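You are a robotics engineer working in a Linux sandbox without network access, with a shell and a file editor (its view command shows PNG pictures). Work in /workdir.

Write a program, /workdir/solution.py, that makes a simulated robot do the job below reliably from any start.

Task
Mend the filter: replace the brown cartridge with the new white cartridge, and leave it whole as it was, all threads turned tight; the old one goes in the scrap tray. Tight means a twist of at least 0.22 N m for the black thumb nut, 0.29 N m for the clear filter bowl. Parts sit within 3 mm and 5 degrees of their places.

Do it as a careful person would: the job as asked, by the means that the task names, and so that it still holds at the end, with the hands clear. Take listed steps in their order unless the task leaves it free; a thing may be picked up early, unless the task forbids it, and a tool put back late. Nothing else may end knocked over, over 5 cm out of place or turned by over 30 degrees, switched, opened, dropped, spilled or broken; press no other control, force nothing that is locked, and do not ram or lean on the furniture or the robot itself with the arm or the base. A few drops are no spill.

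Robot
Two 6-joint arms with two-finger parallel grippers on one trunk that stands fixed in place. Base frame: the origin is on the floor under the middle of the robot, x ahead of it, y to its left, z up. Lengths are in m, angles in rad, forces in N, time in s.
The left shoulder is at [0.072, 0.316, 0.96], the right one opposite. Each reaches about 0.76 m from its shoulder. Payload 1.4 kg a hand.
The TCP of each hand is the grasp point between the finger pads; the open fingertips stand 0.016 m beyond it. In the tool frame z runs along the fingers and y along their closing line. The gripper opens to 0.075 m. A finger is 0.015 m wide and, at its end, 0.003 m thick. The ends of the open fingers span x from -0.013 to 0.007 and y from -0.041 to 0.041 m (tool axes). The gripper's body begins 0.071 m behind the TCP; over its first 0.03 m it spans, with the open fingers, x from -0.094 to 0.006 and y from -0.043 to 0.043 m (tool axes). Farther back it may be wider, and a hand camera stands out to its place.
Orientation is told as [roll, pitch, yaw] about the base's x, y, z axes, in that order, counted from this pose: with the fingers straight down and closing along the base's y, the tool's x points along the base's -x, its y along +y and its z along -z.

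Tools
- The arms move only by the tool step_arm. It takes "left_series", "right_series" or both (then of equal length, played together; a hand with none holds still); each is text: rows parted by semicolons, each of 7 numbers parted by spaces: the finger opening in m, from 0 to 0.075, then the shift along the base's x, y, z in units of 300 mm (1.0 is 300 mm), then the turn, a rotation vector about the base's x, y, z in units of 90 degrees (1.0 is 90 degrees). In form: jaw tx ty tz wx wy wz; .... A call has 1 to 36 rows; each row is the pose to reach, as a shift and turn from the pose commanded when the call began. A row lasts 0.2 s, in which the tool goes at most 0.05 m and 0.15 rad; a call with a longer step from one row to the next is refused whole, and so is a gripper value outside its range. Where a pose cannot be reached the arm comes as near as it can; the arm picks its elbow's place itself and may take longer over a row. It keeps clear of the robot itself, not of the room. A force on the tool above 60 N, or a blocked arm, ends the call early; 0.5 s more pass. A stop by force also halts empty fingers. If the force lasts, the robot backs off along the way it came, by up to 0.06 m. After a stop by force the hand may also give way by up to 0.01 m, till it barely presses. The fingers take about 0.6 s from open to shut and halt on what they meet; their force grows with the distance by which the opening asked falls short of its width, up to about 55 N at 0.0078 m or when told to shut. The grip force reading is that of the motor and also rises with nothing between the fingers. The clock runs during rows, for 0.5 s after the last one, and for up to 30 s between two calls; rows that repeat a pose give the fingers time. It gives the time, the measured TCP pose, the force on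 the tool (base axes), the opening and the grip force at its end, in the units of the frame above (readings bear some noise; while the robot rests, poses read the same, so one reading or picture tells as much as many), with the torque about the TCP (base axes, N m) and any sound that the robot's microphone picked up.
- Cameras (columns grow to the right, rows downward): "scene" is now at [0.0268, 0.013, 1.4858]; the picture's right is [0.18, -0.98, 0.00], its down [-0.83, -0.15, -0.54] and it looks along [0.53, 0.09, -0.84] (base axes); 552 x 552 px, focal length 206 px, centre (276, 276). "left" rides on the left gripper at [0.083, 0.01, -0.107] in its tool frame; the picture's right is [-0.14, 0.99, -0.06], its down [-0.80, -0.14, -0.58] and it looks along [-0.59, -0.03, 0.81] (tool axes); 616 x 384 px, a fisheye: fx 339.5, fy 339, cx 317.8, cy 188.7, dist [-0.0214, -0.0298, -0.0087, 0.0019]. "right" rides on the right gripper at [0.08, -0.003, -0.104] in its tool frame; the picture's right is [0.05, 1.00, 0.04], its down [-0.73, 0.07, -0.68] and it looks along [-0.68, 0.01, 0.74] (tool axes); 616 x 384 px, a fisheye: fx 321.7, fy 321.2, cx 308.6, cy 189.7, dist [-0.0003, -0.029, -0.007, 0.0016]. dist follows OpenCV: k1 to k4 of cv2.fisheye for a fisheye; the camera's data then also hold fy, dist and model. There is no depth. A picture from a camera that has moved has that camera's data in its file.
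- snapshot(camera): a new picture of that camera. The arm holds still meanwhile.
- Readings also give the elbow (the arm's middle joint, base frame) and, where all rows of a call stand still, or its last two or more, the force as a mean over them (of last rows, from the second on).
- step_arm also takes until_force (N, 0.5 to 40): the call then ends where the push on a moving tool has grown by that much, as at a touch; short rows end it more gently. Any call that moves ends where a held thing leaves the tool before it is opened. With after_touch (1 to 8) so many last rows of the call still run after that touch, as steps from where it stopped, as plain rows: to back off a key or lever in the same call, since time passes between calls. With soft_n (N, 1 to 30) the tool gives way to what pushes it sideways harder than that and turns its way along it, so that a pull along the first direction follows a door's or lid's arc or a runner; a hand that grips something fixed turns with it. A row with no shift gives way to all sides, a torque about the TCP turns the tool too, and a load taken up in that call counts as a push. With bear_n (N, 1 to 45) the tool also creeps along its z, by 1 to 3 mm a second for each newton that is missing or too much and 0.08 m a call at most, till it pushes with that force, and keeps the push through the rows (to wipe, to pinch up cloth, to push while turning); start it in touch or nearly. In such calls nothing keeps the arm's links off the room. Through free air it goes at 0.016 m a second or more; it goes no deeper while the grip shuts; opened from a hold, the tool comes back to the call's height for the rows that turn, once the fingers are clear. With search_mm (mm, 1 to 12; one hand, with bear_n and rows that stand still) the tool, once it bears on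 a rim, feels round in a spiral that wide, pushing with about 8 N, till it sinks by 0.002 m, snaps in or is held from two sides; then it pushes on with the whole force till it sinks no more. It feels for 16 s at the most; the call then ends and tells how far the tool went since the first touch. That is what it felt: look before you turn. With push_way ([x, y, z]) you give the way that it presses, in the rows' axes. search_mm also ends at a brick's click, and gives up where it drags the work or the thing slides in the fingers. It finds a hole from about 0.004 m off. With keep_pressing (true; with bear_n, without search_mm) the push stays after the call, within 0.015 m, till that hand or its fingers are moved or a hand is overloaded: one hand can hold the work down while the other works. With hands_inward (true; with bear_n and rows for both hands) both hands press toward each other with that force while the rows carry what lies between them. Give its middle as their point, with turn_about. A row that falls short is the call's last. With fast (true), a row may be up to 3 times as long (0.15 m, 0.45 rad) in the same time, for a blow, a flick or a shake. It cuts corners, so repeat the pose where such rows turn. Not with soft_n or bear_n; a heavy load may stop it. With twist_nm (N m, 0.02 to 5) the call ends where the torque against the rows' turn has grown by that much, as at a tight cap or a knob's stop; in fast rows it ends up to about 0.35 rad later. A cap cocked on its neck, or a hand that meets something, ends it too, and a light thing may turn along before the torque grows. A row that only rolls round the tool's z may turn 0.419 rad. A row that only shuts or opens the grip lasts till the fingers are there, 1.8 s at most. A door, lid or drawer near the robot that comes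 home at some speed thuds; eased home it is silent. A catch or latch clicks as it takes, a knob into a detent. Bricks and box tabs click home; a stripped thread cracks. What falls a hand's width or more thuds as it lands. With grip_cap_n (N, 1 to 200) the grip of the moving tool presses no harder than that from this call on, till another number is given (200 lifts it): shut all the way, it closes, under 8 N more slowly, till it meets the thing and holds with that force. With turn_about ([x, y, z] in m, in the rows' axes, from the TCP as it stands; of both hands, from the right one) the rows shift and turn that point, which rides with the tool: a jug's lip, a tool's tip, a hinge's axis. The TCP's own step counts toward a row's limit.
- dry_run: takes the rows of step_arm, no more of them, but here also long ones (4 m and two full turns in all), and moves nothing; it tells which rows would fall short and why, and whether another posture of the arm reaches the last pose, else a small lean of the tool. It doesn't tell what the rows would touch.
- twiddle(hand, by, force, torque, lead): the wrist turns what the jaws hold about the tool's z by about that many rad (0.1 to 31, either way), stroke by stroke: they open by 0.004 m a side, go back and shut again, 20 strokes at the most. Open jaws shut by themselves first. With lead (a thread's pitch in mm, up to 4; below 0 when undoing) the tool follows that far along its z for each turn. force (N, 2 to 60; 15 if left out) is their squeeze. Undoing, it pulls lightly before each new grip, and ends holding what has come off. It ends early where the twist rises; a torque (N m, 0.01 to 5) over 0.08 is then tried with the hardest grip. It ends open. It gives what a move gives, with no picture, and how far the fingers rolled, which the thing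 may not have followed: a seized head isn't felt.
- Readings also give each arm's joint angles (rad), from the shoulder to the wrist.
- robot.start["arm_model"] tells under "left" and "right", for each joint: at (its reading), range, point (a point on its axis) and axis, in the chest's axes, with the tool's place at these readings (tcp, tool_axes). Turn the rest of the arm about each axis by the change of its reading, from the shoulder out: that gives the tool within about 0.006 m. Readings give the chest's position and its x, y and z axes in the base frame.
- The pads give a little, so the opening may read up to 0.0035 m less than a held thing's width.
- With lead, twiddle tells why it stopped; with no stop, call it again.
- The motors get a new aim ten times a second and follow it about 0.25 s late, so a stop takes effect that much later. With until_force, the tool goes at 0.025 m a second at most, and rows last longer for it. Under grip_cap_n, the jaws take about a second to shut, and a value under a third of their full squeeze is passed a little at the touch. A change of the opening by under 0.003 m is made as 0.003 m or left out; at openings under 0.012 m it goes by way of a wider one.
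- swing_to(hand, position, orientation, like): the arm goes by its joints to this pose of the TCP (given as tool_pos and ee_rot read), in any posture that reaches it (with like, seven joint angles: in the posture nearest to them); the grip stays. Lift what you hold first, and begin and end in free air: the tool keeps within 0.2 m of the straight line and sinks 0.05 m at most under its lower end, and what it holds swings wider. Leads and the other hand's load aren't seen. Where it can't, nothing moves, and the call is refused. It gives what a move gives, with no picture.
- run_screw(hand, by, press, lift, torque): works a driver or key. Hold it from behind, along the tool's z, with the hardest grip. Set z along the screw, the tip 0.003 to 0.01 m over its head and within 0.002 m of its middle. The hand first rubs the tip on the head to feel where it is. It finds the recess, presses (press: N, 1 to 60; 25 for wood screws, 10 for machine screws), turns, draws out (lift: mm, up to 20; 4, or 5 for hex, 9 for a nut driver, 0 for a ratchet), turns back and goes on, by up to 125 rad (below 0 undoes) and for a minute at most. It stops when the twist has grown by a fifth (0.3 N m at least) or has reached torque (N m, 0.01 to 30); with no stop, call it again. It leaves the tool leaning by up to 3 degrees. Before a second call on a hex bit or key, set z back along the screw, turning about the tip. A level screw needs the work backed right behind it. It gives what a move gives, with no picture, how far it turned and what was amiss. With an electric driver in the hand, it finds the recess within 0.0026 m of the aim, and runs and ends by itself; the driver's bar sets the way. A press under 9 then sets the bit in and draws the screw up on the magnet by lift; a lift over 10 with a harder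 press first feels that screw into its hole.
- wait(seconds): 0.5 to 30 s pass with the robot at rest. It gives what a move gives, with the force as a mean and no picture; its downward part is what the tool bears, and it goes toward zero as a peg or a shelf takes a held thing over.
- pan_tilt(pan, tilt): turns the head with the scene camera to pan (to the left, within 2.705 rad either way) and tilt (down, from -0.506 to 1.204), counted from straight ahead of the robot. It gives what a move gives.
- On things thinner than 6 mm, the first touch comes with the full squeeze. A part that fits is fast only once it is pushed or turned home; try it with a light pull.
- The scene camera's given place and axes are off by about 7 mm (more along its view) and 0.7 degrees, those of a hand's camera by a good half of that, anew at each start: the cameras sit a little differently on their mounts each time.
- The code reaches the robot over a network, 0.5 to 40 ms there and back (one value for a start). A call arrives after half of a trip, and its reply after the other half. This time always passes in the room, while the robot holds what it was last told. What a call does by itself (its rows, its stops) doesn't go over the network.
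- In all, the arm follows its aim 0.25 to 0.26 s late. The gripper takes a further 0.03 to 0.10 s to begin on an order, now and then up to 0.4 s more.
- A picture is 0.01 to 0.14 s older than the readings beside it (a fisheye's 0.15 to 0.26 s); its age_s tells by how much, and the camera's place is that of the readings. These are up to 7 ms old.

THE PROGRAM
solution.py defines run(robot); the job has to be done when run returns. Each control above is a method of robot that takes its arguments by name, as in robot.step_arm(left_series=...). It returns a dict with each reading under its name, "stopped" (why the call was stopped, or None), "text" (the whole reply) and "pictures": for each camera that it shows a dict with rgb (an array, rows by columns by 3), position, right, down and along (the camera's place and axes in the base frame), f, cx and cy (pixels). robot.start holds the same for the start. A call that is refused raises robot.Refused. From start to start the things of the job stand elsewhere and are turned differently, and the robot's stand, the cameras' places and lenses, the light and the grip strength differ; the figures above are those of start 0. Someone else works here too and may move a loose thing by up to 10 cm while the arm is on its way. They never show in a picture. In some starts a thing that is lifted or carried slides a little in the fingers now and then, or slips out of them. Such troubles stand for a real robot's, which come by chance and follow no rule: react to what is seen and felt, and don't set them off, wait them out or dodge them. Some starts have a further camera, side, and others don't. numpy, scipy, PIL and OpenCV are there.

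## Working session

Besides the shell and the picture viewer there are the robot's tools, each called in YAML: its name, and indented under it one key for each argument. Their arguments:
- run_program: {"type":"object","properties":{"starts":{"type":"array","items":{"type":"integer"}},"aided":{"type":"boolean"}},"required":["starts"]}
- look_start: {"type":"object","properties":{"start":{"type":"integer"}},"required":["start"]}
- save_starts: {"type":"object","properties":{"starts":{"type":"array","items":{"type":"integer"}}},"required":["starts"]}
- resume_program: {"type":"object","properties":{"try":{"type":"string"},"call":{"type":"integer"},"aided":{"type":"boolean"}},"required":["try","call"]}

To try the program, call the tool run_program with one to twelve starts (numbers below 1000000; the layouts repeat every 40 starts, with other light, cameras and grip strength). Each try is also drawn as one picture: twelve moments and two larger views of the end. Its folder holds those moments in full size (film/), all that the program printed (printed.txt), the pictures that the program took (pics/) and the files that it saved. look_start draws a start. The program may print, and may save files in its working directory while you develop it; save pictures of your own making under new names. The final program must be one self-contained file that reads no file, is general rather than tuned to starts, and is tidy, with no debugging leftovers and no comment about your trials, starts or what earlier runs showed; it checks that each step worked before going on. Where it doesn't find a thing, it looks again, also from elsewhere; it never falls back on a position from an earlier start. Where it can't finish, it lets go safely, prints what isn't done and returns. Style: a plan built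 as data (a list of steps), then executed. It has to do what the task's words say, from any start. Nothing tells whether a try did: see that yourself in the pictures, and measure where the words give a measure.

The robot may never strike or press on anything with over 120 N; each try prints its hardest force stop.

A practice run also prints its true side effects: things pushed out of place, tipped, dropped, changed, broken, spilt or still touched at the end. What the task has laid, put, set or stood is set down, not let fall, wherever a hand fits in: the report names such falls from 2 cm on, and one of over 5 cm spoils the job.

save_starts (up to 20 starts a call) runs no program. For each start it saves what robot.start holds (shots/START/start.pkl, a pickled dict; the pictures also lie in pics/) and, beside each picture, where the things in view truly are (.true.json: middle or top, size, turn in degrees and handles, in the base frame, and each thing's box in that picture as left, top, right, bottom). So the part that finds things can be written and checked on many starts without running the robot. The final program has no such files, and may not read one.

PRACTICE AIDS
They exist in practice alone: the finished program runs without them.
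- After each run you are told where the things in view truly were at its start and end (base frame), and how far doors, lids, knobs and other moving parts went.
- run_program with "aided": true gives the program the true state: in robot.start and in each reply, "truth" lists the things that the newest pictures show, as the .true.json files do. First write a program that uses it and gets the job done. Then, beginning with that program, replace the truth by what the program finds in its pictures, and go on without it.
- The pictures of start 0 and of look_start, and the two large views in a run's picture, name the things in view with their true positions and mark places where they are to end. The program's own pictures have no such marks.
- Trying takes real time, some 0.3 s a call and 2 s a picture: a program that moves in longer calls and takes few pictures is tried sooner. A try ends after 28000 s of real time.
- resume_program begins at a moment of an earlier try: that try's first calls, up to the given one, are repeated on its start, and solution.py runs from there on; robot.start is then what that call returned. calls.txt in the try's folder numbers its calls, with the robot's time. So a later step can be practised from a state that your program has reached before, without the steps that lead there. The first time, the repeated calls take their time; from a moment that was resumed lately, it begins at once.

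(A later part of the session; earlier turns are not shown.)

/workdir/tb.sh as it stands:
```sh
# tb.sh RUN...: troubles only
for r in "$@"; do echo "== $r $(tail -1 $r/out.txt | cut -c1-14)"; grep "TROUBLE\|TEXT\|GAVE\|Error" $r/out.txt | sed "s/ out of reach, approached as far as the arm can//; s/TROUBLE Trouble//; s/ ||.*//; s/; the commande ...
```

run_program:
  starts: [1,4,10,11,14,31]
  aided: true

```text
start 1: the program ran to its end; ended at 1433 s after 616 calls; force stops 0; side effects: none; picture: runs/039_start1/film.png
truly, at the start (base frame, m): brass filter head middle [0.449, 0.446, 0.791], turned -134.0 degrees; white cartridge middle [0.578, -0.141, 0.772], turned -168.0 degrees; black thumb nut middle [0.449, 0.446, 0.843], turned -134.0 degrees; clear filter bowl middle [0.449, 0.446, 0.818], turned 126.0 degrees; brown cartridge middle [0.449, 0.446, 0.808], turned -134.0 degrees; scrap tray top [0.524, 0.19, 0.739], turned -71.0 degrees; scrap tray middle [0.524, 0.19, 0.747], turned -71.0 degrees
truly, at the end (base frame, m): brass filter head middle [0.452, 0.447, 0.791], turned -134.0 degrees; white cartridge middle [0.452, 0.447, 0.808], turned 178.0 degrees; black thumb nut middle [0.452, 0.447, 0.843], turned -24.0 degrees; clear filter bowl middle [0.452, 0.447, 0.816], turned 35.0 degrees; brown cartridge middle [0.517, 0.192, 0.768], turned -24.0 degrees; scrap tray top [0.524, 0.19, 0.739], turned -71.0 degrees

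start 4: the program ran to its end; ended at 1249 s after 514 calls; force stops 0; side effects: none; picture: runs/039_start4/film.png
truly, at the start (base frame, m): brass filter head middle [0.536, 0.267, 0.791], turned -118.0 degrees; white cartridge middle [0.57, -0.282, 0.773], turned 60.0 degrees; black thumb nut middle [0.536, 0.267, 0.843], turned -160.0 degrees; clear filter bowl middle [0.536, 0.267, 0.817], turned 46.0 degrees; brown cartridge middle [0.536, 0.267, 0.807], turned -118.0 degrees; scrap tray top [0.516, 0.068, 0.74], turned -73.0 degrees; scrap tray middle [0.516, 0.068, 0.749], turned -73.0 degrees; filter parts tray middle [0.577, -0.208, 0.743], turned -71.0 degrees
truly, at the end (base frame, m): brass filter head middle [0.536, 0.266, 0.791], turned -118.0 degrees; white cartridge middle [0.536, 0.265, 0.807], turned 130.0 degrees; black thumb nut middle [0.536, 0.266, 0.842], turned 74.0 degrees; clear filter bowl middle [0.536, 0.266, 0.816], turned -31.0 degrees; brown cartridge middle [0.517, 0.066, 0.768], turned 40.0 degrees; scrap tray top [0.516, 0.068, 0.74], turned -73.0 degrees

start 10: the program ran to its end; ended at 1297 s after 529 calls; force stops 0; side effects: none; picture: runs/039_start10/film.png
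truly, at the start (base frame, m): brass filter head middle [0.432, 0.209, 0.8], turned -61.0 degrees; white cartridge middle [0.561, -0.319, 0.782], turned 19.0 degrees; black thumb nut middle [0.432, 0.209, 0.852], turned -36.0 degrees; clear filter bowl middle [0.432, 0.209, 0.825], turned 57.0 degrees; brown cartridge middle [0.432, 0.209, 0.816], turned -61.0 degrees; scrap tray top [0.457, 0.006, 0.75], turned -118.0 degrees; scrap tray middle [0.457, 0.006, 0.759], turned -118.0 degrees; filter parts tray middle [0.58, -0.28, 0.752], turned -96.0 degrees
truly, at the end (base frame, m): brass filter head middle [0.432, 0.208, 0.8], turned -62.0 degrees; white cartridge middle [0.432, 0.209, 0.816], turned 46.0 degrees; black thumb nut middle [0.432, 0.208, 0.85], turned -33.0 degrees; clear filter bowl middle [0.432, 0.208, 0.824], turned 109.0 degrees; brown cartridge middle [0.455, 0.001, 0.777], turned 16.0 degrees; scrap tray top [0.457, 0.006, 0.75], turned -118.0 degrees

start 11: the program ran to its end; ended at 513 s after 213 calls; force stops 0; side effects: none; picture: runs/039_start11/film.png
truly, at the start (base frame, m): brass filter head middle [0.355, 0.267, 0.792], turned -144.0 degrees; white cartridge middle [0.392, -0.268, 0.774], turned -1.0 degrees; black thumb nut middle [0.355, 0.267, 0.845], turned 179.0 degrees; clear filter bowl middle [0.355, 0.267, 0.817], turned -144.0 degrees; brown cartridge middle [0.355, 0.267, 0.808], turned -144.0 degrees; scrap tray top [0.386, 0.037, 0.741], turned -99.0 degrees; scrap tray middle [0.386, 0.037, 0.75], turned -99.0 degrees; filter parts tray middle [0.495, -0.245, 0.744], turned -114.0 degrees; filter leaflet middle [0.664, 0.153, 0.875], turned -96.0 degrees
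truly, at the end (base frame, m): brass filter head middle [0.433, 0.205, 0.792], turned 158.0 degrees; white cartridge middle [0.392, -0.268, 0.774], turned -1.0 degrees; black thumb nut middle [0.418, 0.338, 0.744], turned 51.0 degrees; clear filter bowl middle [0.464, 0.449, 0.785], turned 0.0 degrees; brown cartridge middle [0.313, 0.269, 0.765], turned -160.0 degrees; scrap tray top [0.386, 0.037, 0.741], turned -99.0 degrees; short yellow arm middle [0.641, -0.499, 1.462], turned -100.0 degrees

start 14: the program ran to its end; ended at 1089 s after 455 calls; force stops 0; side effects: none; picture: runs/039_start14/film.png
truly, at the start (base frame, m): brass filter head middle [0.515, 0.188, 0.79], turned -96.0 degrees; white cartridge middle [0.531, -0.343, 0.772], turned -25.0 degrees; black thumb nut middle [0.515, 0.188, 0.841], turned -96.0 degrees; clear filter bowl middle [0.515, 0.188, 0.817], turned 171.0 degrees; brown cartridge middle [0.515, 0.188, 0.806], turned -96.0 degrees; scrap tray top [0.524, 0.008, 0.739], turned -92.0 degrees; hall door middle [-0.113, 0.63, 1.0], turned to 0.0 degrees (shut 0.0, open 100.0); scrap tray middle [0.524, 0.008, 0.748], turned -92.0 degrees
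truly, at the end (base frame, m): brass filter head middle [0.518, 0.189, 0.79], turned -96.0 degrees; white cartridge middle [0.519, 0.189, 0.806], turned 44.0 degrees; black thumb nut middle [0.518, 0.189, 0.841], turned 54.0 degrees; clear filter bowl middle [0.518, 0.189, 0.815], turned -66.0 degrees; brown cartridge middle [0.524, 0.011, 0.767], turned -43.0 degrees; scrap tray top [0.524, 0.008, 0.739], turned -92.0 degrees
truly, parts that move: hall door turns from 0 (shut) to 100 (open) degrees: 0 at the start, 0 to 0 on the way, 0 at the end

start 31: the program ran to its end; ended at 263 s after 118 calls; force stops 0; side effects: none; picture: runs/039_start31/film.png
truly, at the start (base frame, m): brass filter head middle [0.192, 0.509, 0.796], turned -95.0 degrees; white cartridge middle [0.504, -0.072, 0.778], turned 80.0 degrees; black thumb nut middle [0.192, 0.509, 0.848], turned 168.0 degrees; clear filter bowl middle [0.192, 0.509, 0.821], turned 28.0 degrees; brown cartridge middle [0.192, 0.509, 0.812], turned -95.0 degrees; scrap tray top [0.29, 0.254, 0.745], turned 72.0 degrees; scrap tray middle [0.29, 0.254, 0.754], turned 72.0 degrees; filter leaflet middle [0.561, 0.412, 0.879], turned -78.0 degrees; filter parts tray middle [0.528, -0.02, 0.749], turned -75.0 degrees
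truly, at the end (base frame, m): brass filter head middle [0.294, 0.007, 0.796], turned -65.0 degrees; white cartridge middle [0.504, -0.072, 0.778], turned 80.0 degrees; black thumb nut middle [0.294, 0.007, 0.848], turned -162.0 degrees; clear filter bowl middle [0.286, 0.093, 0.768], turned -110.0 degrees; brown cartridge middle [0.294, 0.007, 0.812], turned -64.0 degrees; scrap tray top [0.29, 0.254, 0.745], turned 72.0 degrees; grey spacer middle [0.604, 0.547, 1.449], turned -81.0 degrees; white tree stand middle [0.714, 0.409, 1.514], turned -81.0 degrees
```

```bash
cd /workdir; ./tb.sh runs/039*; cat runs/039_start11/printed.txt runs/039_start31/printed.txt | tail -20
```

```text
== runs/039_start1 real time 2744
#139 t383   TEXT stopped in row 19 (left hand): the held thing left the tool
#140 t384 ('stopped in row 19 (left hand): the held thing left the tool
#165 t438 ('the thumb nut is not between the fingers') stroke<<lambda><unscrew<take_off
#167 t441   TEXT stopped in row 1 (left hand): the held thing left the tool
#216 t547 ('injected: the held thing left the tool') <lambda><bring_over<shift_part<take_off
#379 t895 ('the thumb nut is not between the fingers') stroke<<lambda><run_down<screw_on
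#463 t1105   TEXT None ["left hand: row 1 (row 1: the arm can't take that pose from this posture; short by 0.0 m and 0.07 rad)"]
== runs/039_start10 real time 2298
#28 t53 ('injected: the held thing left the tool') <lambda><bring_over<shift_part<move_filter<bring_filter
#259 t574 ('injected: the held thing left the tool') <lambda><start_thread<screw_on
#415 t1025   TEXT None ["left hand: row 1 (row 1: the arm can't take that pose from this posture; short by 0.0 m and 0.052 rad)"]
== runs/039_start11 real time 930.
#153 t401 ('injected: the held thing left the tool') <lambda><bring_over<scrap_cartridge
#183 t453 ("something is in the left hand's way") reach<lift<lay_down<<lambda><turn_up<<lambda><recover<scrap_cartridge
#193 t471 ('the scrap tray is not to be seen') scrap_tray<follow_tray<locate_tray<<lambda><scrap_cartridge
#199 t478 ('there is no room for looking') easiest<face<locate_tray<<lambda><scrap_cartridge
#205 t490 GAVE UP
== runs/039_start14 real time 2052
#189 t470 ('injected: the held thing left the tool') <lambda><bring_over<shift_part<fitting_arm<fit_cartridge
#260 t595   TEXT None ['heard: thud']
#261 t596 ('injected: the held thing left the tool') <lambda><start_thread<screw_on
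#346 t878   TEXT stopped in row 18 (left hand): the held thing left the tool
#347 t878 ('stopped in row 18 (left hand): the held thing left the tool
== runs/039_start31 real time 467.
#86 t206   TEXT None ['heard: thud']
#87 t207 ('injected: the held thing left the tool') <lambda><bring_over<shift_part<take_off
#101 t233 ('there is no room for standing the bowl up') easiest<turn_up<<lambda><recover<take_off
#117 t259 GAVE UP
== runs/039_start4 real time 2130
#74 t138   TEXT None ["left hand: row 1 (row 1: the arm can't take that pose from this posture; short by 0.0 m and 0.052 rad)"]
#134 t307   TEXT None ["left hand: row 1 (row 1: the arm can't take that pose from this posture; short by 0.0 m and 0.07 rad)"]
#153 t368 ('injected: the held thing left the tool') <lambda><bring_over<shift_part<take_off
#189 t479 ('the thumb nut is not to be found') find<recover<take_off
#313 t802 ('injected: the held thing left the tool') <lambda><bring_over<shift_part<fitting_arm<fit_cartridge
```

```bash
cd /workdir && cat src/a_base.py src/e_arm.py src/g_room.py
```

```text
import re
from collections import namedtuple
from copy import deepcopy
from functools import lru_cache

import cv2
import numpy as np
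from scipy.spatial.transform import Rotation

UP = np.array([0.0, 0.0, 1.0])
EYE = np.eye(3)
FINGERS_DOWN = np.diag([-1.0, 1.0, -1.0])
JOINTS = [0, 1, 3, 4, 5, 6]  # the readings list one joint that does not move
OPEN = 0.075
PLATE = np.array([0.152, 0.405, 0.9])  # the front left corner of the plate that bears the arms


class Trouble(Exception):
    """A step did not have the effect that it should have."""


# --------------------------------------------------------------------------
# Geometry
# --------------------------------------------------------------------------

def turn(vector):
    """The rotation matrix of a rotation vector."""
    return cv2.Rodrigues(np.asarray(vector, float))[0]


def turn_vector(matrix):
    return Rotation.from_matrix(matrix).as_rotvec()


def frame(rotation=EYE, position=(0.0, 0.0, 0.0)):
    pose = np.eye(4)
    pose[:3, :3], pose[:3, 3] = rotation, position
    return pose


def nudge(six):
    """The pose of a shift and a rotation vector."""
    return frame(turn(six[3:]), six[:3])


def inverse(pose):
    return frame(pose[:3, :3].T, -pose[:3, :3].T @ pose[:3, 3])


def apply(pose, points):
    return np.asarray(points) @ pose[:3, :3].T + pose[:3, 3]


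def offset(start, end):
    """The shift and the rotation vector from one pose to another, in the base's axes."""
    return np.r_[end[:3, 3] - start[:3, 3], turn_vector(end[:3, :3] @ start[:3, :3].T)]


def between(start, end, share):
    way = offset(start, end) * share
    return frame(turn(way[3:]) @ start[:3, :3], start[:3, 3] + way[:3])


def shifted(pose, shift):
    return frame(pose[:3, :3], pose[:3, 3] + shift)


def spun(pose, centre, angle, axis=UP):
    """The pose turned about a line through centre."""
    rotation = turn(axis * angle)
    return frame(rotation, centre - rotation @ centre) @ pose


def pointing(yaw, pitch=0.0):
    """Tool axes with the fingers down, then tipped outward by pitch, then yawed."""
    return turn(UP * yaw) @ turn([0, -pitch, 0]) @ FINGERS_DOWN


def heading(vector):
    return np.arctan2(vector[1], vector[0])


def yaw_of(tool):
    return heading(np.cross(tool[:3, 1], UP))


def level(angle):
    """The level direction with this heading."""
    return np.array([np.cos(angle), np.sin(angle), 0.0])


def wrapped(angle, period=2 * np.pi):
    return (angle + period / 2) % period - period / 2


def norm(vectors):
    return np.linalg.norm(vectors, axis=-1)


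def unit(vectors):
    return vectors / (norm(vectors)[..., None] + 1e-12)


class Chain:
    """The kinematics of one arm."""

    def __init__(self, start, side):
        model, chest = start["arm_model"][side], np.array(start["chest position"])
        self.at = np.array(model["at"])[JOINTS]
        self.low, self.high = np.array(model["range"])[JOINTS].T
        self.points = np.array(model["point"])[JOINTS] + chest
        self.axes = unit(np.array(model["axis"])[JOINTS])
        self.tool = frame(turn(turn_vector(np.array(model["tool_axes"]).T)), model["tcp"] + chest)
        self.base = self.points[0]

    def links(self, joints):
        """The tool pose, and a point on and the direction of each joint's axis."""
        rotation, shift = EYE, np.zeros(3)
        points, axes = np.empty((6, 3)), np.empty((6, 3))
        for i in range(6):
            points[i], axes[i] = rotation @ self.points[i] + shift, rotation @ self.axes[i]
            rotation = rotation @ turn(self.axes[i] * (joints[i] - self.at[i]))
            shift = points[i] - rotation @ self.points[i]
        return frame(rotation, shift) @ self.tool, points, axes

    def forward(self, joints):
        return self.links(joints)[0]

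    def jacobian(self, joints):
        pose, points, axes = self.links(joints)
        return np.vstack([np.cross(axes, pose[:3, 3] - points).T, axes.T])

    def solve(self, pose, joints=None):
        """The joints that give a tool pose, or None where it is out of reach."""
        if joints is None:
            joints = np.array([heading(pose[:3, 3] - self.base) * self.axes[0, 2], 0.7, 1.6, 0.7, 1.57, 0.0])
        scale = np.repeat([1.0, 0.3], 3)
        for _ in range(25):
            now = self.forward(joints)
            error = scale * offset(now, pose)
            if norm(error) < 1e-5:
                return joints
            slope = scale[:, None] * self.jacobian(joints)
            step = np.linalg.solve(slope.T @ slope + 1e-5 * np.eye(6), slope.T @ error)
            joints = np.clip(joints + step * min(1, 0.5 / np.abs(step).max()), self.low, self.high)
        return None

    def weight_torques(self, joints):
        """Roughly what the arm's own weight puts on each joint."""
        pose, points, axes = self.links(joints)
        lever = np.cross(axes, UP)
        masses = [(1.0, points[2], 2), (1.2, points[3], 3), (0.9, apply(pose, [-0.044, 0, -0.12]), 5)]
        return sum(9.8 * mass * ((at - points) * lever).sum(1) * (np.arange(6) < borne_by)
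                   for mass, at, borne_by in masses)


class Picture:
    """A camera's picture with its lens model."""

    def __init__(self, data):
        self.rgb = np.asarray(data["rgb"], np.float32)
        axes = np.array([data["right"], data["down"], data["along"]]).T
        self.pose = frame(turn(turn_vector(axes)), data["position"])
        self.focal = np.array([data["f"], data.get("fy", data["f"])])
        self.centre = np.array([data["cx"], data["cy"]]) - 0.5
        self.dist = data["dist"] if data.get("model") == "fisheye" else None
        self.covered = np.zeros(self.rgb.shape[:2], np.uint8)  # where the robot is in the way
        self.tone = cv2.GaussianBlur(np.log(self.rgb + 25), (0, 0), 0.7)

    def _stretch(self, angle):
        return 1 + sum(k * angle ** (2 * i + 2) for i, k in enumerate(self.dist))

    def pixels(self, points):
        """Where points, given in the camera's axes, show."""
        if self.dist is None:
            return self.centre + self.focal * points[..., :2] / np.maximum(points[..., 2:], 1e-3)
        off_axis = norm(points[..., :2]) + 1e-12
        angle = np.minimum(np.arctan2(off_axis, points[..., 2]), 1.4)
        return self.centre + self.focal * points[..., :2] * (angle * self._stretch(angle) / off_axis)[..., None]

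    def rays(self, pixels):
        """The lines of sight through pixels, in the camera's axes."""
        flat = (np.asarray(pixels, float) - self.centre) / self.focal
        radius = norm(flat) + 1e-12
        angle = np.arctan(radius)
        if self.dist is not None:
            for _ in range(8):
                angle = np.minimum(radius / self._stretch(angle), 1.4)
        return np.concatenate([flat * (np.sin(angle) / radius)[..., None], np.cos(angle)[..., None]], -1)

    def shows(self, pixels, margin=4):
        size = np.array(self.rgb.shape[1::-1])
        inside = np.all((pixels >= margin) & (pixels <= size - 1 - margin), axis=-1)
        return inside & (self.dist is None or norm((pixels - self.centre) / self.focal) < 0.95)


def sample(image, pixels):
    """The image's values at a two-dimensional array of pixel positions."""
    pixels = np.asarray(pixels, np.float32)
    if not pixels.size:
        return np.zeros(pixels.shape[:2] + image.shape[2:], image.dtype)
    return cv2.remap(image, pixels[..., 0], pixels[..., 1], cv2.INTER_LINEAR, borderMode=cv2.BORDER_REPLICATE)


# --------------------------------------------------------------------------
# Moving the soft arms
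# --------------------------------------------------------------------------

TRAIL = np.array([0.0055, 0.018, 0.014, 0.010, 0.011, 0.0115])  # friction keeps a joint so far behind its aim
STIFFNESS = np.array([80.0, 80.0, 80.0, 10.0, 10.0, 10.0])
NEGLIGIBLE = np.array([0.0015, 0.0015, 0.002, 0.002, 0.003, 0.005])
SLUGGISH = np.array([0.0, 0.0, 0.0, 0.5, 0.5, 0.5])  # the wrist follows later, by so much of a row
MOST_ROWS = 36
HARDEST = 200  # a cap on the grip that leaves it its whole force
ROW_UNITS = np.repeat([0.3, np.pi / 2], 3)
NO_LOAD = np.zeros(6)
PULL = np.r_[UP, 0, 0, 0]  # a load of one newton upward


class Arm:
    """One arm: its readings, what it was last told, and the aims that take it along a path."""

    def __init__(self, start, side, belief):
        self.side, self.belief, self.chain = side, belief, belief.chains[side]
        self.joints = np.array(start[f"{side}_joint angles"])[JOINTS]
        self.sense, self.bias, self.trail = np.zeros(6), np.zeros(6), TRAIL.copy()
        self.read(start)
        self.aim, self.jaw = self.joints, self.gap
        self.burden, self.pictures = NO_LOAD, 0
        self.shunned = []  # postures in which the present step has met trouble
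        belief.mounts[side] = inverse(self.chain.forward(self.joints)) @ Picture(start["pictures"][side]).pose

    def read(self, reply):
        rotation = Rotation.from_euler("xyz", reply[f"{self.side}_ee_rot"]).as_matrix() @ FINGERS_DOWN
        joints = np.array(reply[f"{self.side}_joint angles"])[JOINTS]
        weights = np.repeat([4.0, 1.0], 3)  # of the pose's readings against the joints'
        error = weights * offset(self.chain.forward(joints), frame(rotation, reply[f"{self.side}_tool_pos"]))
        slope = weights[:, None] * self.chain.jacobian(joints)
        self.pass_through(joints + np.linalg.solve(slope.T @ slope + np.eye(6), slope.T @ error))
        self.gap = float(np.clip(reply[f"{self.side}_finger_gap"], 0, OPEN))
        self.belief.moved(self.side, Posture(self.joints, self.sense, self.gap))

    def pass_through(self, joints):
        self.sense = np.clip(self.sense + (joints - self.joints) / 0.003, -1, 1)
        self.joints = joints

    @property
    def pose(self):
        return self.belief.tool(self.side)

    @property
    def spread(self):
        """How wide the fingers are, or are about to be."""
        return max(self.gap, self.jaw)

    @property
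    def part(self):
        """The part in this hand, or None."""
        return next(iter(self.belief.borne_by(self.side)), None)

    @property
    def tip(self):
        """The foot of that part, or else the TCP, in the tool's axes."""
        return apply(inverse(self.pose), self.belief.point(self.part)) if self.part else np.zeros(3)

    def solve(self, pose, near=None):
        """The readings at which the tool would truly be at a pose, or None."""
        joints = self.chain.solve(pose, near)
        for _ in range(2):
            if joints is not None:
                sense = np.clip(self.sense + (joints - self.joints) / 0.003, -1, 1)
                error = inverse(self.belief.tool(self.side, None, joints, sense)) @ self.chain.forward(joints)
                joints = self.chain.solve(pose @ error, joints)
        return joints

    def stretch_to(self, pose, near=None):
        """The same, with the tool tipped outward about its tip where the arm is at the end of its reach."""
        tip = apply(pose, self.tip)
        for angle in np.arange(0, 0.16, 0.015):
            joints = self.solve(spun(pose, tip, angle, unit(np.cross(tip - self.chain.base, UP))), near)
            if joints is not None and joints[3] < self.chain.high[3] - 0.04:
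                return joints
        raise Trouble(f"the {self.side} hand cannot reach {np.round(tip, 3)}")

    def path(self, poses):
        path = [self.joints]
        for pose in poses:
            path.append(self.stretch_to(pose, path[-1]))
        return path[1:]

    def give(self, joints, load):
        """How far the joints give while the tool exerts a force and a torque."""
        return self.chain.jacobian(joints).T @ load / STIFFNESS

    def aims(self, path, load=NO_LOAD):
        """Aims that lead the joints along a path, against their friction and a load."""
        aims, at = [], self.joints
        for joints, following in zip(path, path[1:] + path[-1:]):
            driven = np.abs(joints - at) > NEGLIGIBLE
            lead = self.bias + driven * np.sign(joints - at) * self.trail + SLUGGISH * (following - joints)
            aims.append(joints + lead + self.give(joints, load + self.burden))
            at = np.where(driven, joints, at)
        return aims

    def learn(self, sense):
        """Take from a move through free air how far the joints trail, and what a load adds."""
        surprise = self.aim - self.joints - self.bias - sense * self.trail - self.give(self.joints, self.burden)
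        if self.burden.any():
            per_newton = self.give(self.joints, PULL) * np.abs(sense)
            more = 0.7 * surprise @ per_newton / (per_newton @ per_newton + 1e-5)
            self.burden = PULL * np.clip(self.burden[2] + more, 2, 14)
            surprise = surprise - more * per_newton
        surprise = np.clip(surprise, -0.01, 0.01) * np.abs(sense)
        self.bias += 0.25 * surprise
        self.trail = np.clip(self.trail + 0.15 * surprise * sense, 0.4 * TRAIL, 1.8 * TRAIL)


class Rig:
    """The robot with both arms; every reply updates their readings."""

    def __init__(self, robot):
        self.robot = robot
        self.belief = Belief({side: Chain(robot.start, side) for side in ("left", "right")})
        self.left, self.right = (Arm(robot.start, side, self.belief) for side in ("left", "right"))
        self.reply = robot.start
        self.bench = self.station = None
        self.lost, self.overviews = {"head", "new"}, 0

    def other(self, arm):
        return self.right if arm is self.left else self.left

    def call(self, control, **arguments):
        try:
            self.reply = getattr(self.robot, control)(**arguments)
        except self.robot.Refused as refusal:
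            raise Trouble(f"{control} was refused: {refusal}") from refusal
        self.left.read(self.reply)
        self.right.read(self.reply)
        return self.reply

    def play(self, arm, aims, jaws=None, **options):
        """Give an arm its aims and finger openings, cut into rows that are short enough."""
        aims = np.clip(aims, arm.chain.low + 0.01, arm.chain.high - 0.01)
        poses, rows = [arm.chain.forward(aim) for aim in (arm.aim, *aims)], []
        for start, end, jaw in zip(poses, poses[1:], jaws or [arm.jaw] * len(aims)):
            way = offset(start, end) / (3 if options.get("fast") else 1)
            count = int(max(norm(way[:3]) / 0.048, norm(way[3:]) / 0.147)) + 1
            rows += [(jaw, between(start, end, (k + 1) / count)) for k in range(count)]
        arm.jaw = rows[-1][0]
        self.send(arm, poses[0], rows, options)
        arm.aim = aims[-1]

    def send(self, arm, start, rows, options, second_chance=True):
        series = ";".join(" ".join(f"{value:.6f}" for value in (jaw, *offset(start, pose) / ROW_UNITS))
                          for jaw, pose in rows[:MOST_ROWS])
        reply = self.call("step_arm", **{f"{arm.side}_series": series}, **options)
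        short = re.search(r"out of reach.*?row (\d+)", reply["text"])
        if reply["stopped"]:
            self.halt(arm)
            raise Trouble(reply["stopped"])
        if short:
            self.halt(arm)
            if not second_chance:
                raise Trouble(f"the {arm.side} arm has fallen short")
            self.send(arm, arm.chain.forward(arm.aim), rows[int(short[1]) - 1:], options, False)
        elif rows[MOST_ROWS:]:
            self.send(arm, rows[MOST_ROWS - 1][1], rows[MOST_ROWS:], options)

    def halt(self, arm):
        """Tell an arm to be where it is, so that its aim is known again."""
        position, orientation, like = (self.reply[f"{arm.side}_{reading}"]
                                       for reading in ("tool_pos", "ee_rot", "joint angles"))
        arm.aim = arm.joints
        self.call("swing_to", hand=arm.side, position=position, orientation=orientation, like=like)

    def follow(self, arm, path, load=NO_LOAD, rest=0):
        """Take an arm along a path of joint readings; tell which way each joint was driven last."""
        aims = arm.aims(path, load)
        for joints in path[:-1]:
            arm.pass_through(joints)
        self.play(arm, aims + aims[-1:] * rest)
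        return np.round((aims[-1] - path[-1] - arm.bias - arm.give(path[-1], load + arm.burden)) / arm.trail)

    def glide(self, arm, pose, stride=0.03, load=NO_LOAD, rest=0):
        """Take a tool straight to a pose, so far in each row."""
        start = arm.pose
        way = offset(start, pose)
        count = int(max(norm(way[:3]) / stride, norm(way[3:]) / 0.12)) + 1
        return self.follow(arm, arm.path([between(start, pose, (k + 1) / count) for k in range(count)]), load, rest)

    def reach(self, arm, pose, within=0.004, stride=0.03):
        """Go through free air to a pose, come to rest, and correct what friction has left."""
        for count in range(6):
            arm.learn(self.glide(arm, pose, stride, rest=3))
            miss = norm((apply(pose, arm.tip) - apply(arm.pose, arm.tip)) * [1, 1, 0.4])
            if miss < within + 0.00015 * count:
                return
            if count > 1 and miss > within + 0.007:
                raise Trouble(f"something is in the {arm.side} hand's way")

    def relax(self, arm, load=NO_LOAD):
        """Have an arm that touches something exert no more than a load."""
        self.follow(arm, [arm.joints], load)

    def set_jaw(self, arm, gap, force=HARDEST):
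        self.play(arm, [arm.aim], [min(gap, OPEN)], grip_cap_n=force)


# --------------------------------------------------------------------------
# Keeping clear of things
# --------------------------------------------------------------------------

# Spheres (x, y, z, radius) that fill a finger, the rest of a hand, and the parts.
FINGER_SPHERES = np.array([[0.0, 0.002, 0.01, 0.007], [-0.003, 0.004, -0.01, 0.009], [-0.02, 0.004, -0.012, 0.009],
                           *([x, 0.008, -0.032, 0.012] for x in (-0.005, -0.037)),
                           *([x, 0.012, -0.057, 0.015] for x in (-0.008, -0.035, -0.062, -0.09))])
HAND_SPHERES = np.array([*([x, y, -0.08, 0.019] for x in (-0.01, -0.044, -0.078) for y in (-0.027, 0.0, 0.027)),
                         *([-0.044, 0.0, z, 0.033] for z in (-0.115, -0.145, -0.175)),
                         [0.02, 0.0, -0.124, 0.014], [0.055, 0.0, -0.124, 0.014]])
CAMERA_SPHERE = [[0.0, 0.0, -0.013, 0.021]]
WRIST = np.array([-0.044, 0.0, -0.166])
CARTRIDGE_SPHERES = [[0, 0, 0.016, 0.022], [0, 0, 0.044, 0.023]]
PART_SPHERES = {
    "head": [*([x, y, 0.016, 0.018] for x in (-0.015, 0.015) for y in (-0.02, 0.02)),
             [0, 0, 0.08, 0.008], [0, 0, 0.106, 0.008]],
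    "ports": [[side * x, 0, 0.0165, radius] for side in (1, -1) for x, radius in ((0.041, 0.018), (0.057, 0.014))],
    "old": CARTRIDGE_SPHERES,
    "new": CARTRIDGE_SPHERES,
    "nut": [[0, 0, 0.009, 0.015]],
    "bowl": [[0, 0, z, 0.032] for z in (0.022, 0.047, 0.073)],
}
ROOMY = 0.025  # a clearance that needs no thought
STRAIGHT_ELBOW = 0.38
PARKED = np.array([0.0, -0.7, 1.7, 0.57, 1.57, 0.0])  # high up, out of the scene camera's view of the table


def placed_spheres(pose, spheres):
    spheres = np.reshape(spheres, (-1, 4))
    return np.c_[apply(pose, spheres[:, :3]), spheres[:, 3]]


def part_spheres(belief, name):
    return placed_spheres(belief.pose(name), PART_SPHERES[name])


def arm_spheres(arm, joints, gap, held=()):
    """Those of the hand, then two for the wrist and six each for the forearm and the upper arm."""
    _, points, axes = arm.chain.links(joints)
    tool = arm.belief.tool(arm.side, None, joints)
    fingers = [(FINGER_SPHERES + [0, gap / 2, 0, 0]) * [1, side, 1, 1] for side in (1, -1)]
    hand = np.vstack([*fingers, HAND_SPHERES, placed_spheres(arm.belief.mounts[arm.side], CAMERA_SPHERE), *held])
    wrist = apply(tool, WRIST)
    elbow = points[2] + 0.05 * np.cross(unit(points[3] - points[2]), axes[2])
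    outward = unit(axes[4] * (axes[4] @ (points[4] - points[5])))
    links = [(wrist + 0.055 * outward, wrist + 0.085 * outward, 2), (points[3], elbow, 6), (points[2], points[1], 6)]
    return np.vstack([placed_spheres(tool, hand)] + [np.linspace([*a, 0.04], [*b, 0.04], n) for a, b, n in links])


def bulk(arm):
    return arm_spheres(arm, arm.joints, arm.gap)


def gap_between(spheres, others):
    return (norm(spheres[:, None, :3] - others[:, :3]) - spheres[:, 3:] - others[:, 3]).min()


def cover(picture, spheres):
    """Mark in a picture what some spheres hide."""
    spheres = placed_spheres(inverse(picture.pose), spheres)
    around = np.vstack([EYE, -EYE, unit(np.mgrid[-1:2:2, -1:2:2, -1:2:2].reshape(3, -1).T)])
    for *centre, radius in spheres[spheres[:, 2] > 2 * spheres[:, 3]]:
        pixels = picture.pixels(centre + around * (radius + 0.03 * centre[2]))
        cv2.fillConvexPoly(picture.covered, cv2.convexHull(pixels.astype(np.int32)), 1)


class Obstacles:
    """All that one arm, with what it holds, has to keep clear of."""

    def __init__(self, rig, arm, ignore=()):
        belief, other = rig.belief, rig.other(arm)
        self.arm, self.bench, self.table = arm, rig.bench, belief.table
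        self.bodies = [] if other in ignore else [bulk(other)]
        self.held = []
        for name in (name for name in SHAPES if name not in ignore):
            if name in belief.borne_by(arm.side):
                self.held.append(placed_spheres(inverse(arm.pose), part_spheres(belief, name)))
            else:
                self.bodies.append(part_spheres(belief, name))

    def clearances(self, joints, gap):
        """The arm's distance from each obstacle."""
        spheres, upper_arm = np.split(arm_spheres(self.arm, joints, gap, self.held), [-6])
        x, y, z, radius = spheres.T
        height = z - self.table
        blocks = [(-1, height),
                  (look_up(self.bench.from_tray, spheres) - 0.01, height - TRAY_RIM),
                  (look_up(self.bench.from_mat, spheres), height - MAT_TOP),
                  (look_up(self.bench.from_leaflet, spheres) + 0.25 * height - 0.01, height - LEAFLET_HEIGHT),
                  (look_up(self.bench.from_walls, spheres), -1),
                  (np.maximum(x - PLATE[0], np.abs(y) - PLATE[1]) - 0.024, z - PLATE[2] - 0.023)]
        return np.array([(np.maximum(beside, above) - radius).min() for beside, above in blocks]
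                        + [gap_between(spheres, body) for body in self.bodies] + [gap_between(spheres[:-8], upper_arm)])

    def strain(self, poses, gap):
        """How near some tool poses come to the joints' limits and to obstacles; 1 and more is too near."""
        worst, joints = 0.0, None
        for pose in poses:
            joints = self.arm.solve(pose, joints)
            if joints is None:
                return np.inf
            spare = np.r_[joints - self.arm.chain.low, self.arm.chain.high - joints, joints[2] - STRAIGHT_ELBOW]
            nearness = np.r_[1.2 - spare / 0.25, 1 - self.clearances(joints, gap)[1:] / ROOMY,
                             [0.9 - norm(joints - posture) for posture in self.arm.shunned]]
            worst = max(worst, norm(np.maximum(nearness, 0)) + 0.02 * joints[5] ** 2)
        return worst

    def route(self, goal):
        """Joint readings from where the arm is to a goal, lifted over or led around what stands between."""
        arm, stride = self.arm, 0.07 if self.held else 0.12
        needed = np.minimum(ROOMY, np.minimum(*(self.clearances(end, arm.spread) for end in (arm.joints, goal))))
        routes = []
        for corners in self.detours(goal):
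            path = [joints for a, b in zip(corners, corners[1:])
                    for joints in np.linspace(a, b, int(np.ceil(np.abs(b - a).max() / stride)) + 1)[1:]] or [goal]
            lack = max((needed - self.clearances(joints, arm.spread)).max() for joints in path)
            if lack < 0.003:
                return path
            routes.append((lack, path))
        lack, path = min(routes, key=lambda route: route[0])
        if lack > ROOMY - 0.005:
            raise Trouble(f"the {arm.side} arm finds no free way")
        return path

    def detours(self, goal):
        """The corners of ever higher ways, on which the arm's base turns all along, only last or only first."""
        ends = self.arm.joints, goal
        for lift in (0.0, 0.02, 0.05, 0.09, 0.14, 0.22):
            floor = min(self.arm.chain.forward(end)[2, 3] for end in ends) + lift
            first, last = (self.raised(end, floor) for end in ends)
            for by_way_of in (first, np.r_[first[0], last[1:]], np.r_[last[0], first[1:]]):
                yield [ends[0], first, by_way_of, last, goal]

    def raised(self, joints, height):
        """The posture lifted to a height, with the tool tipped outward as far as it has to be."""
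        pose, _, axes = self.arm.chain.links(joints)
        for pitch in np.arange(0, 1.2, 0.15) if height > pose[2, 3] else ():
            higher = self.arm.chain.solve(frame(turn(-pitch * axes[1]) @ pose[:3, :3], [*pose[:2, 3], height]), joints)
            if higher is not None and higher[2] > STRAIGHT_ELBOW:
                return higher
        return joints


def travel(rig, arm, pose):
    """Take a tool to a pose by a way that is clear, and come to rest."""
    arm.learn(rig.follow(arm, Obstacles(rig, arm).route(arm.stretch_to(pose)), rest=3))


def is_parked(arm):
    return np.abs(arm.joints - PARKED).max() < 0.1


def park(rig, arm):
    if not is_parked(arm):
        rig.follow(arm, Obstacles(rig, arm).route(PARKED))
```

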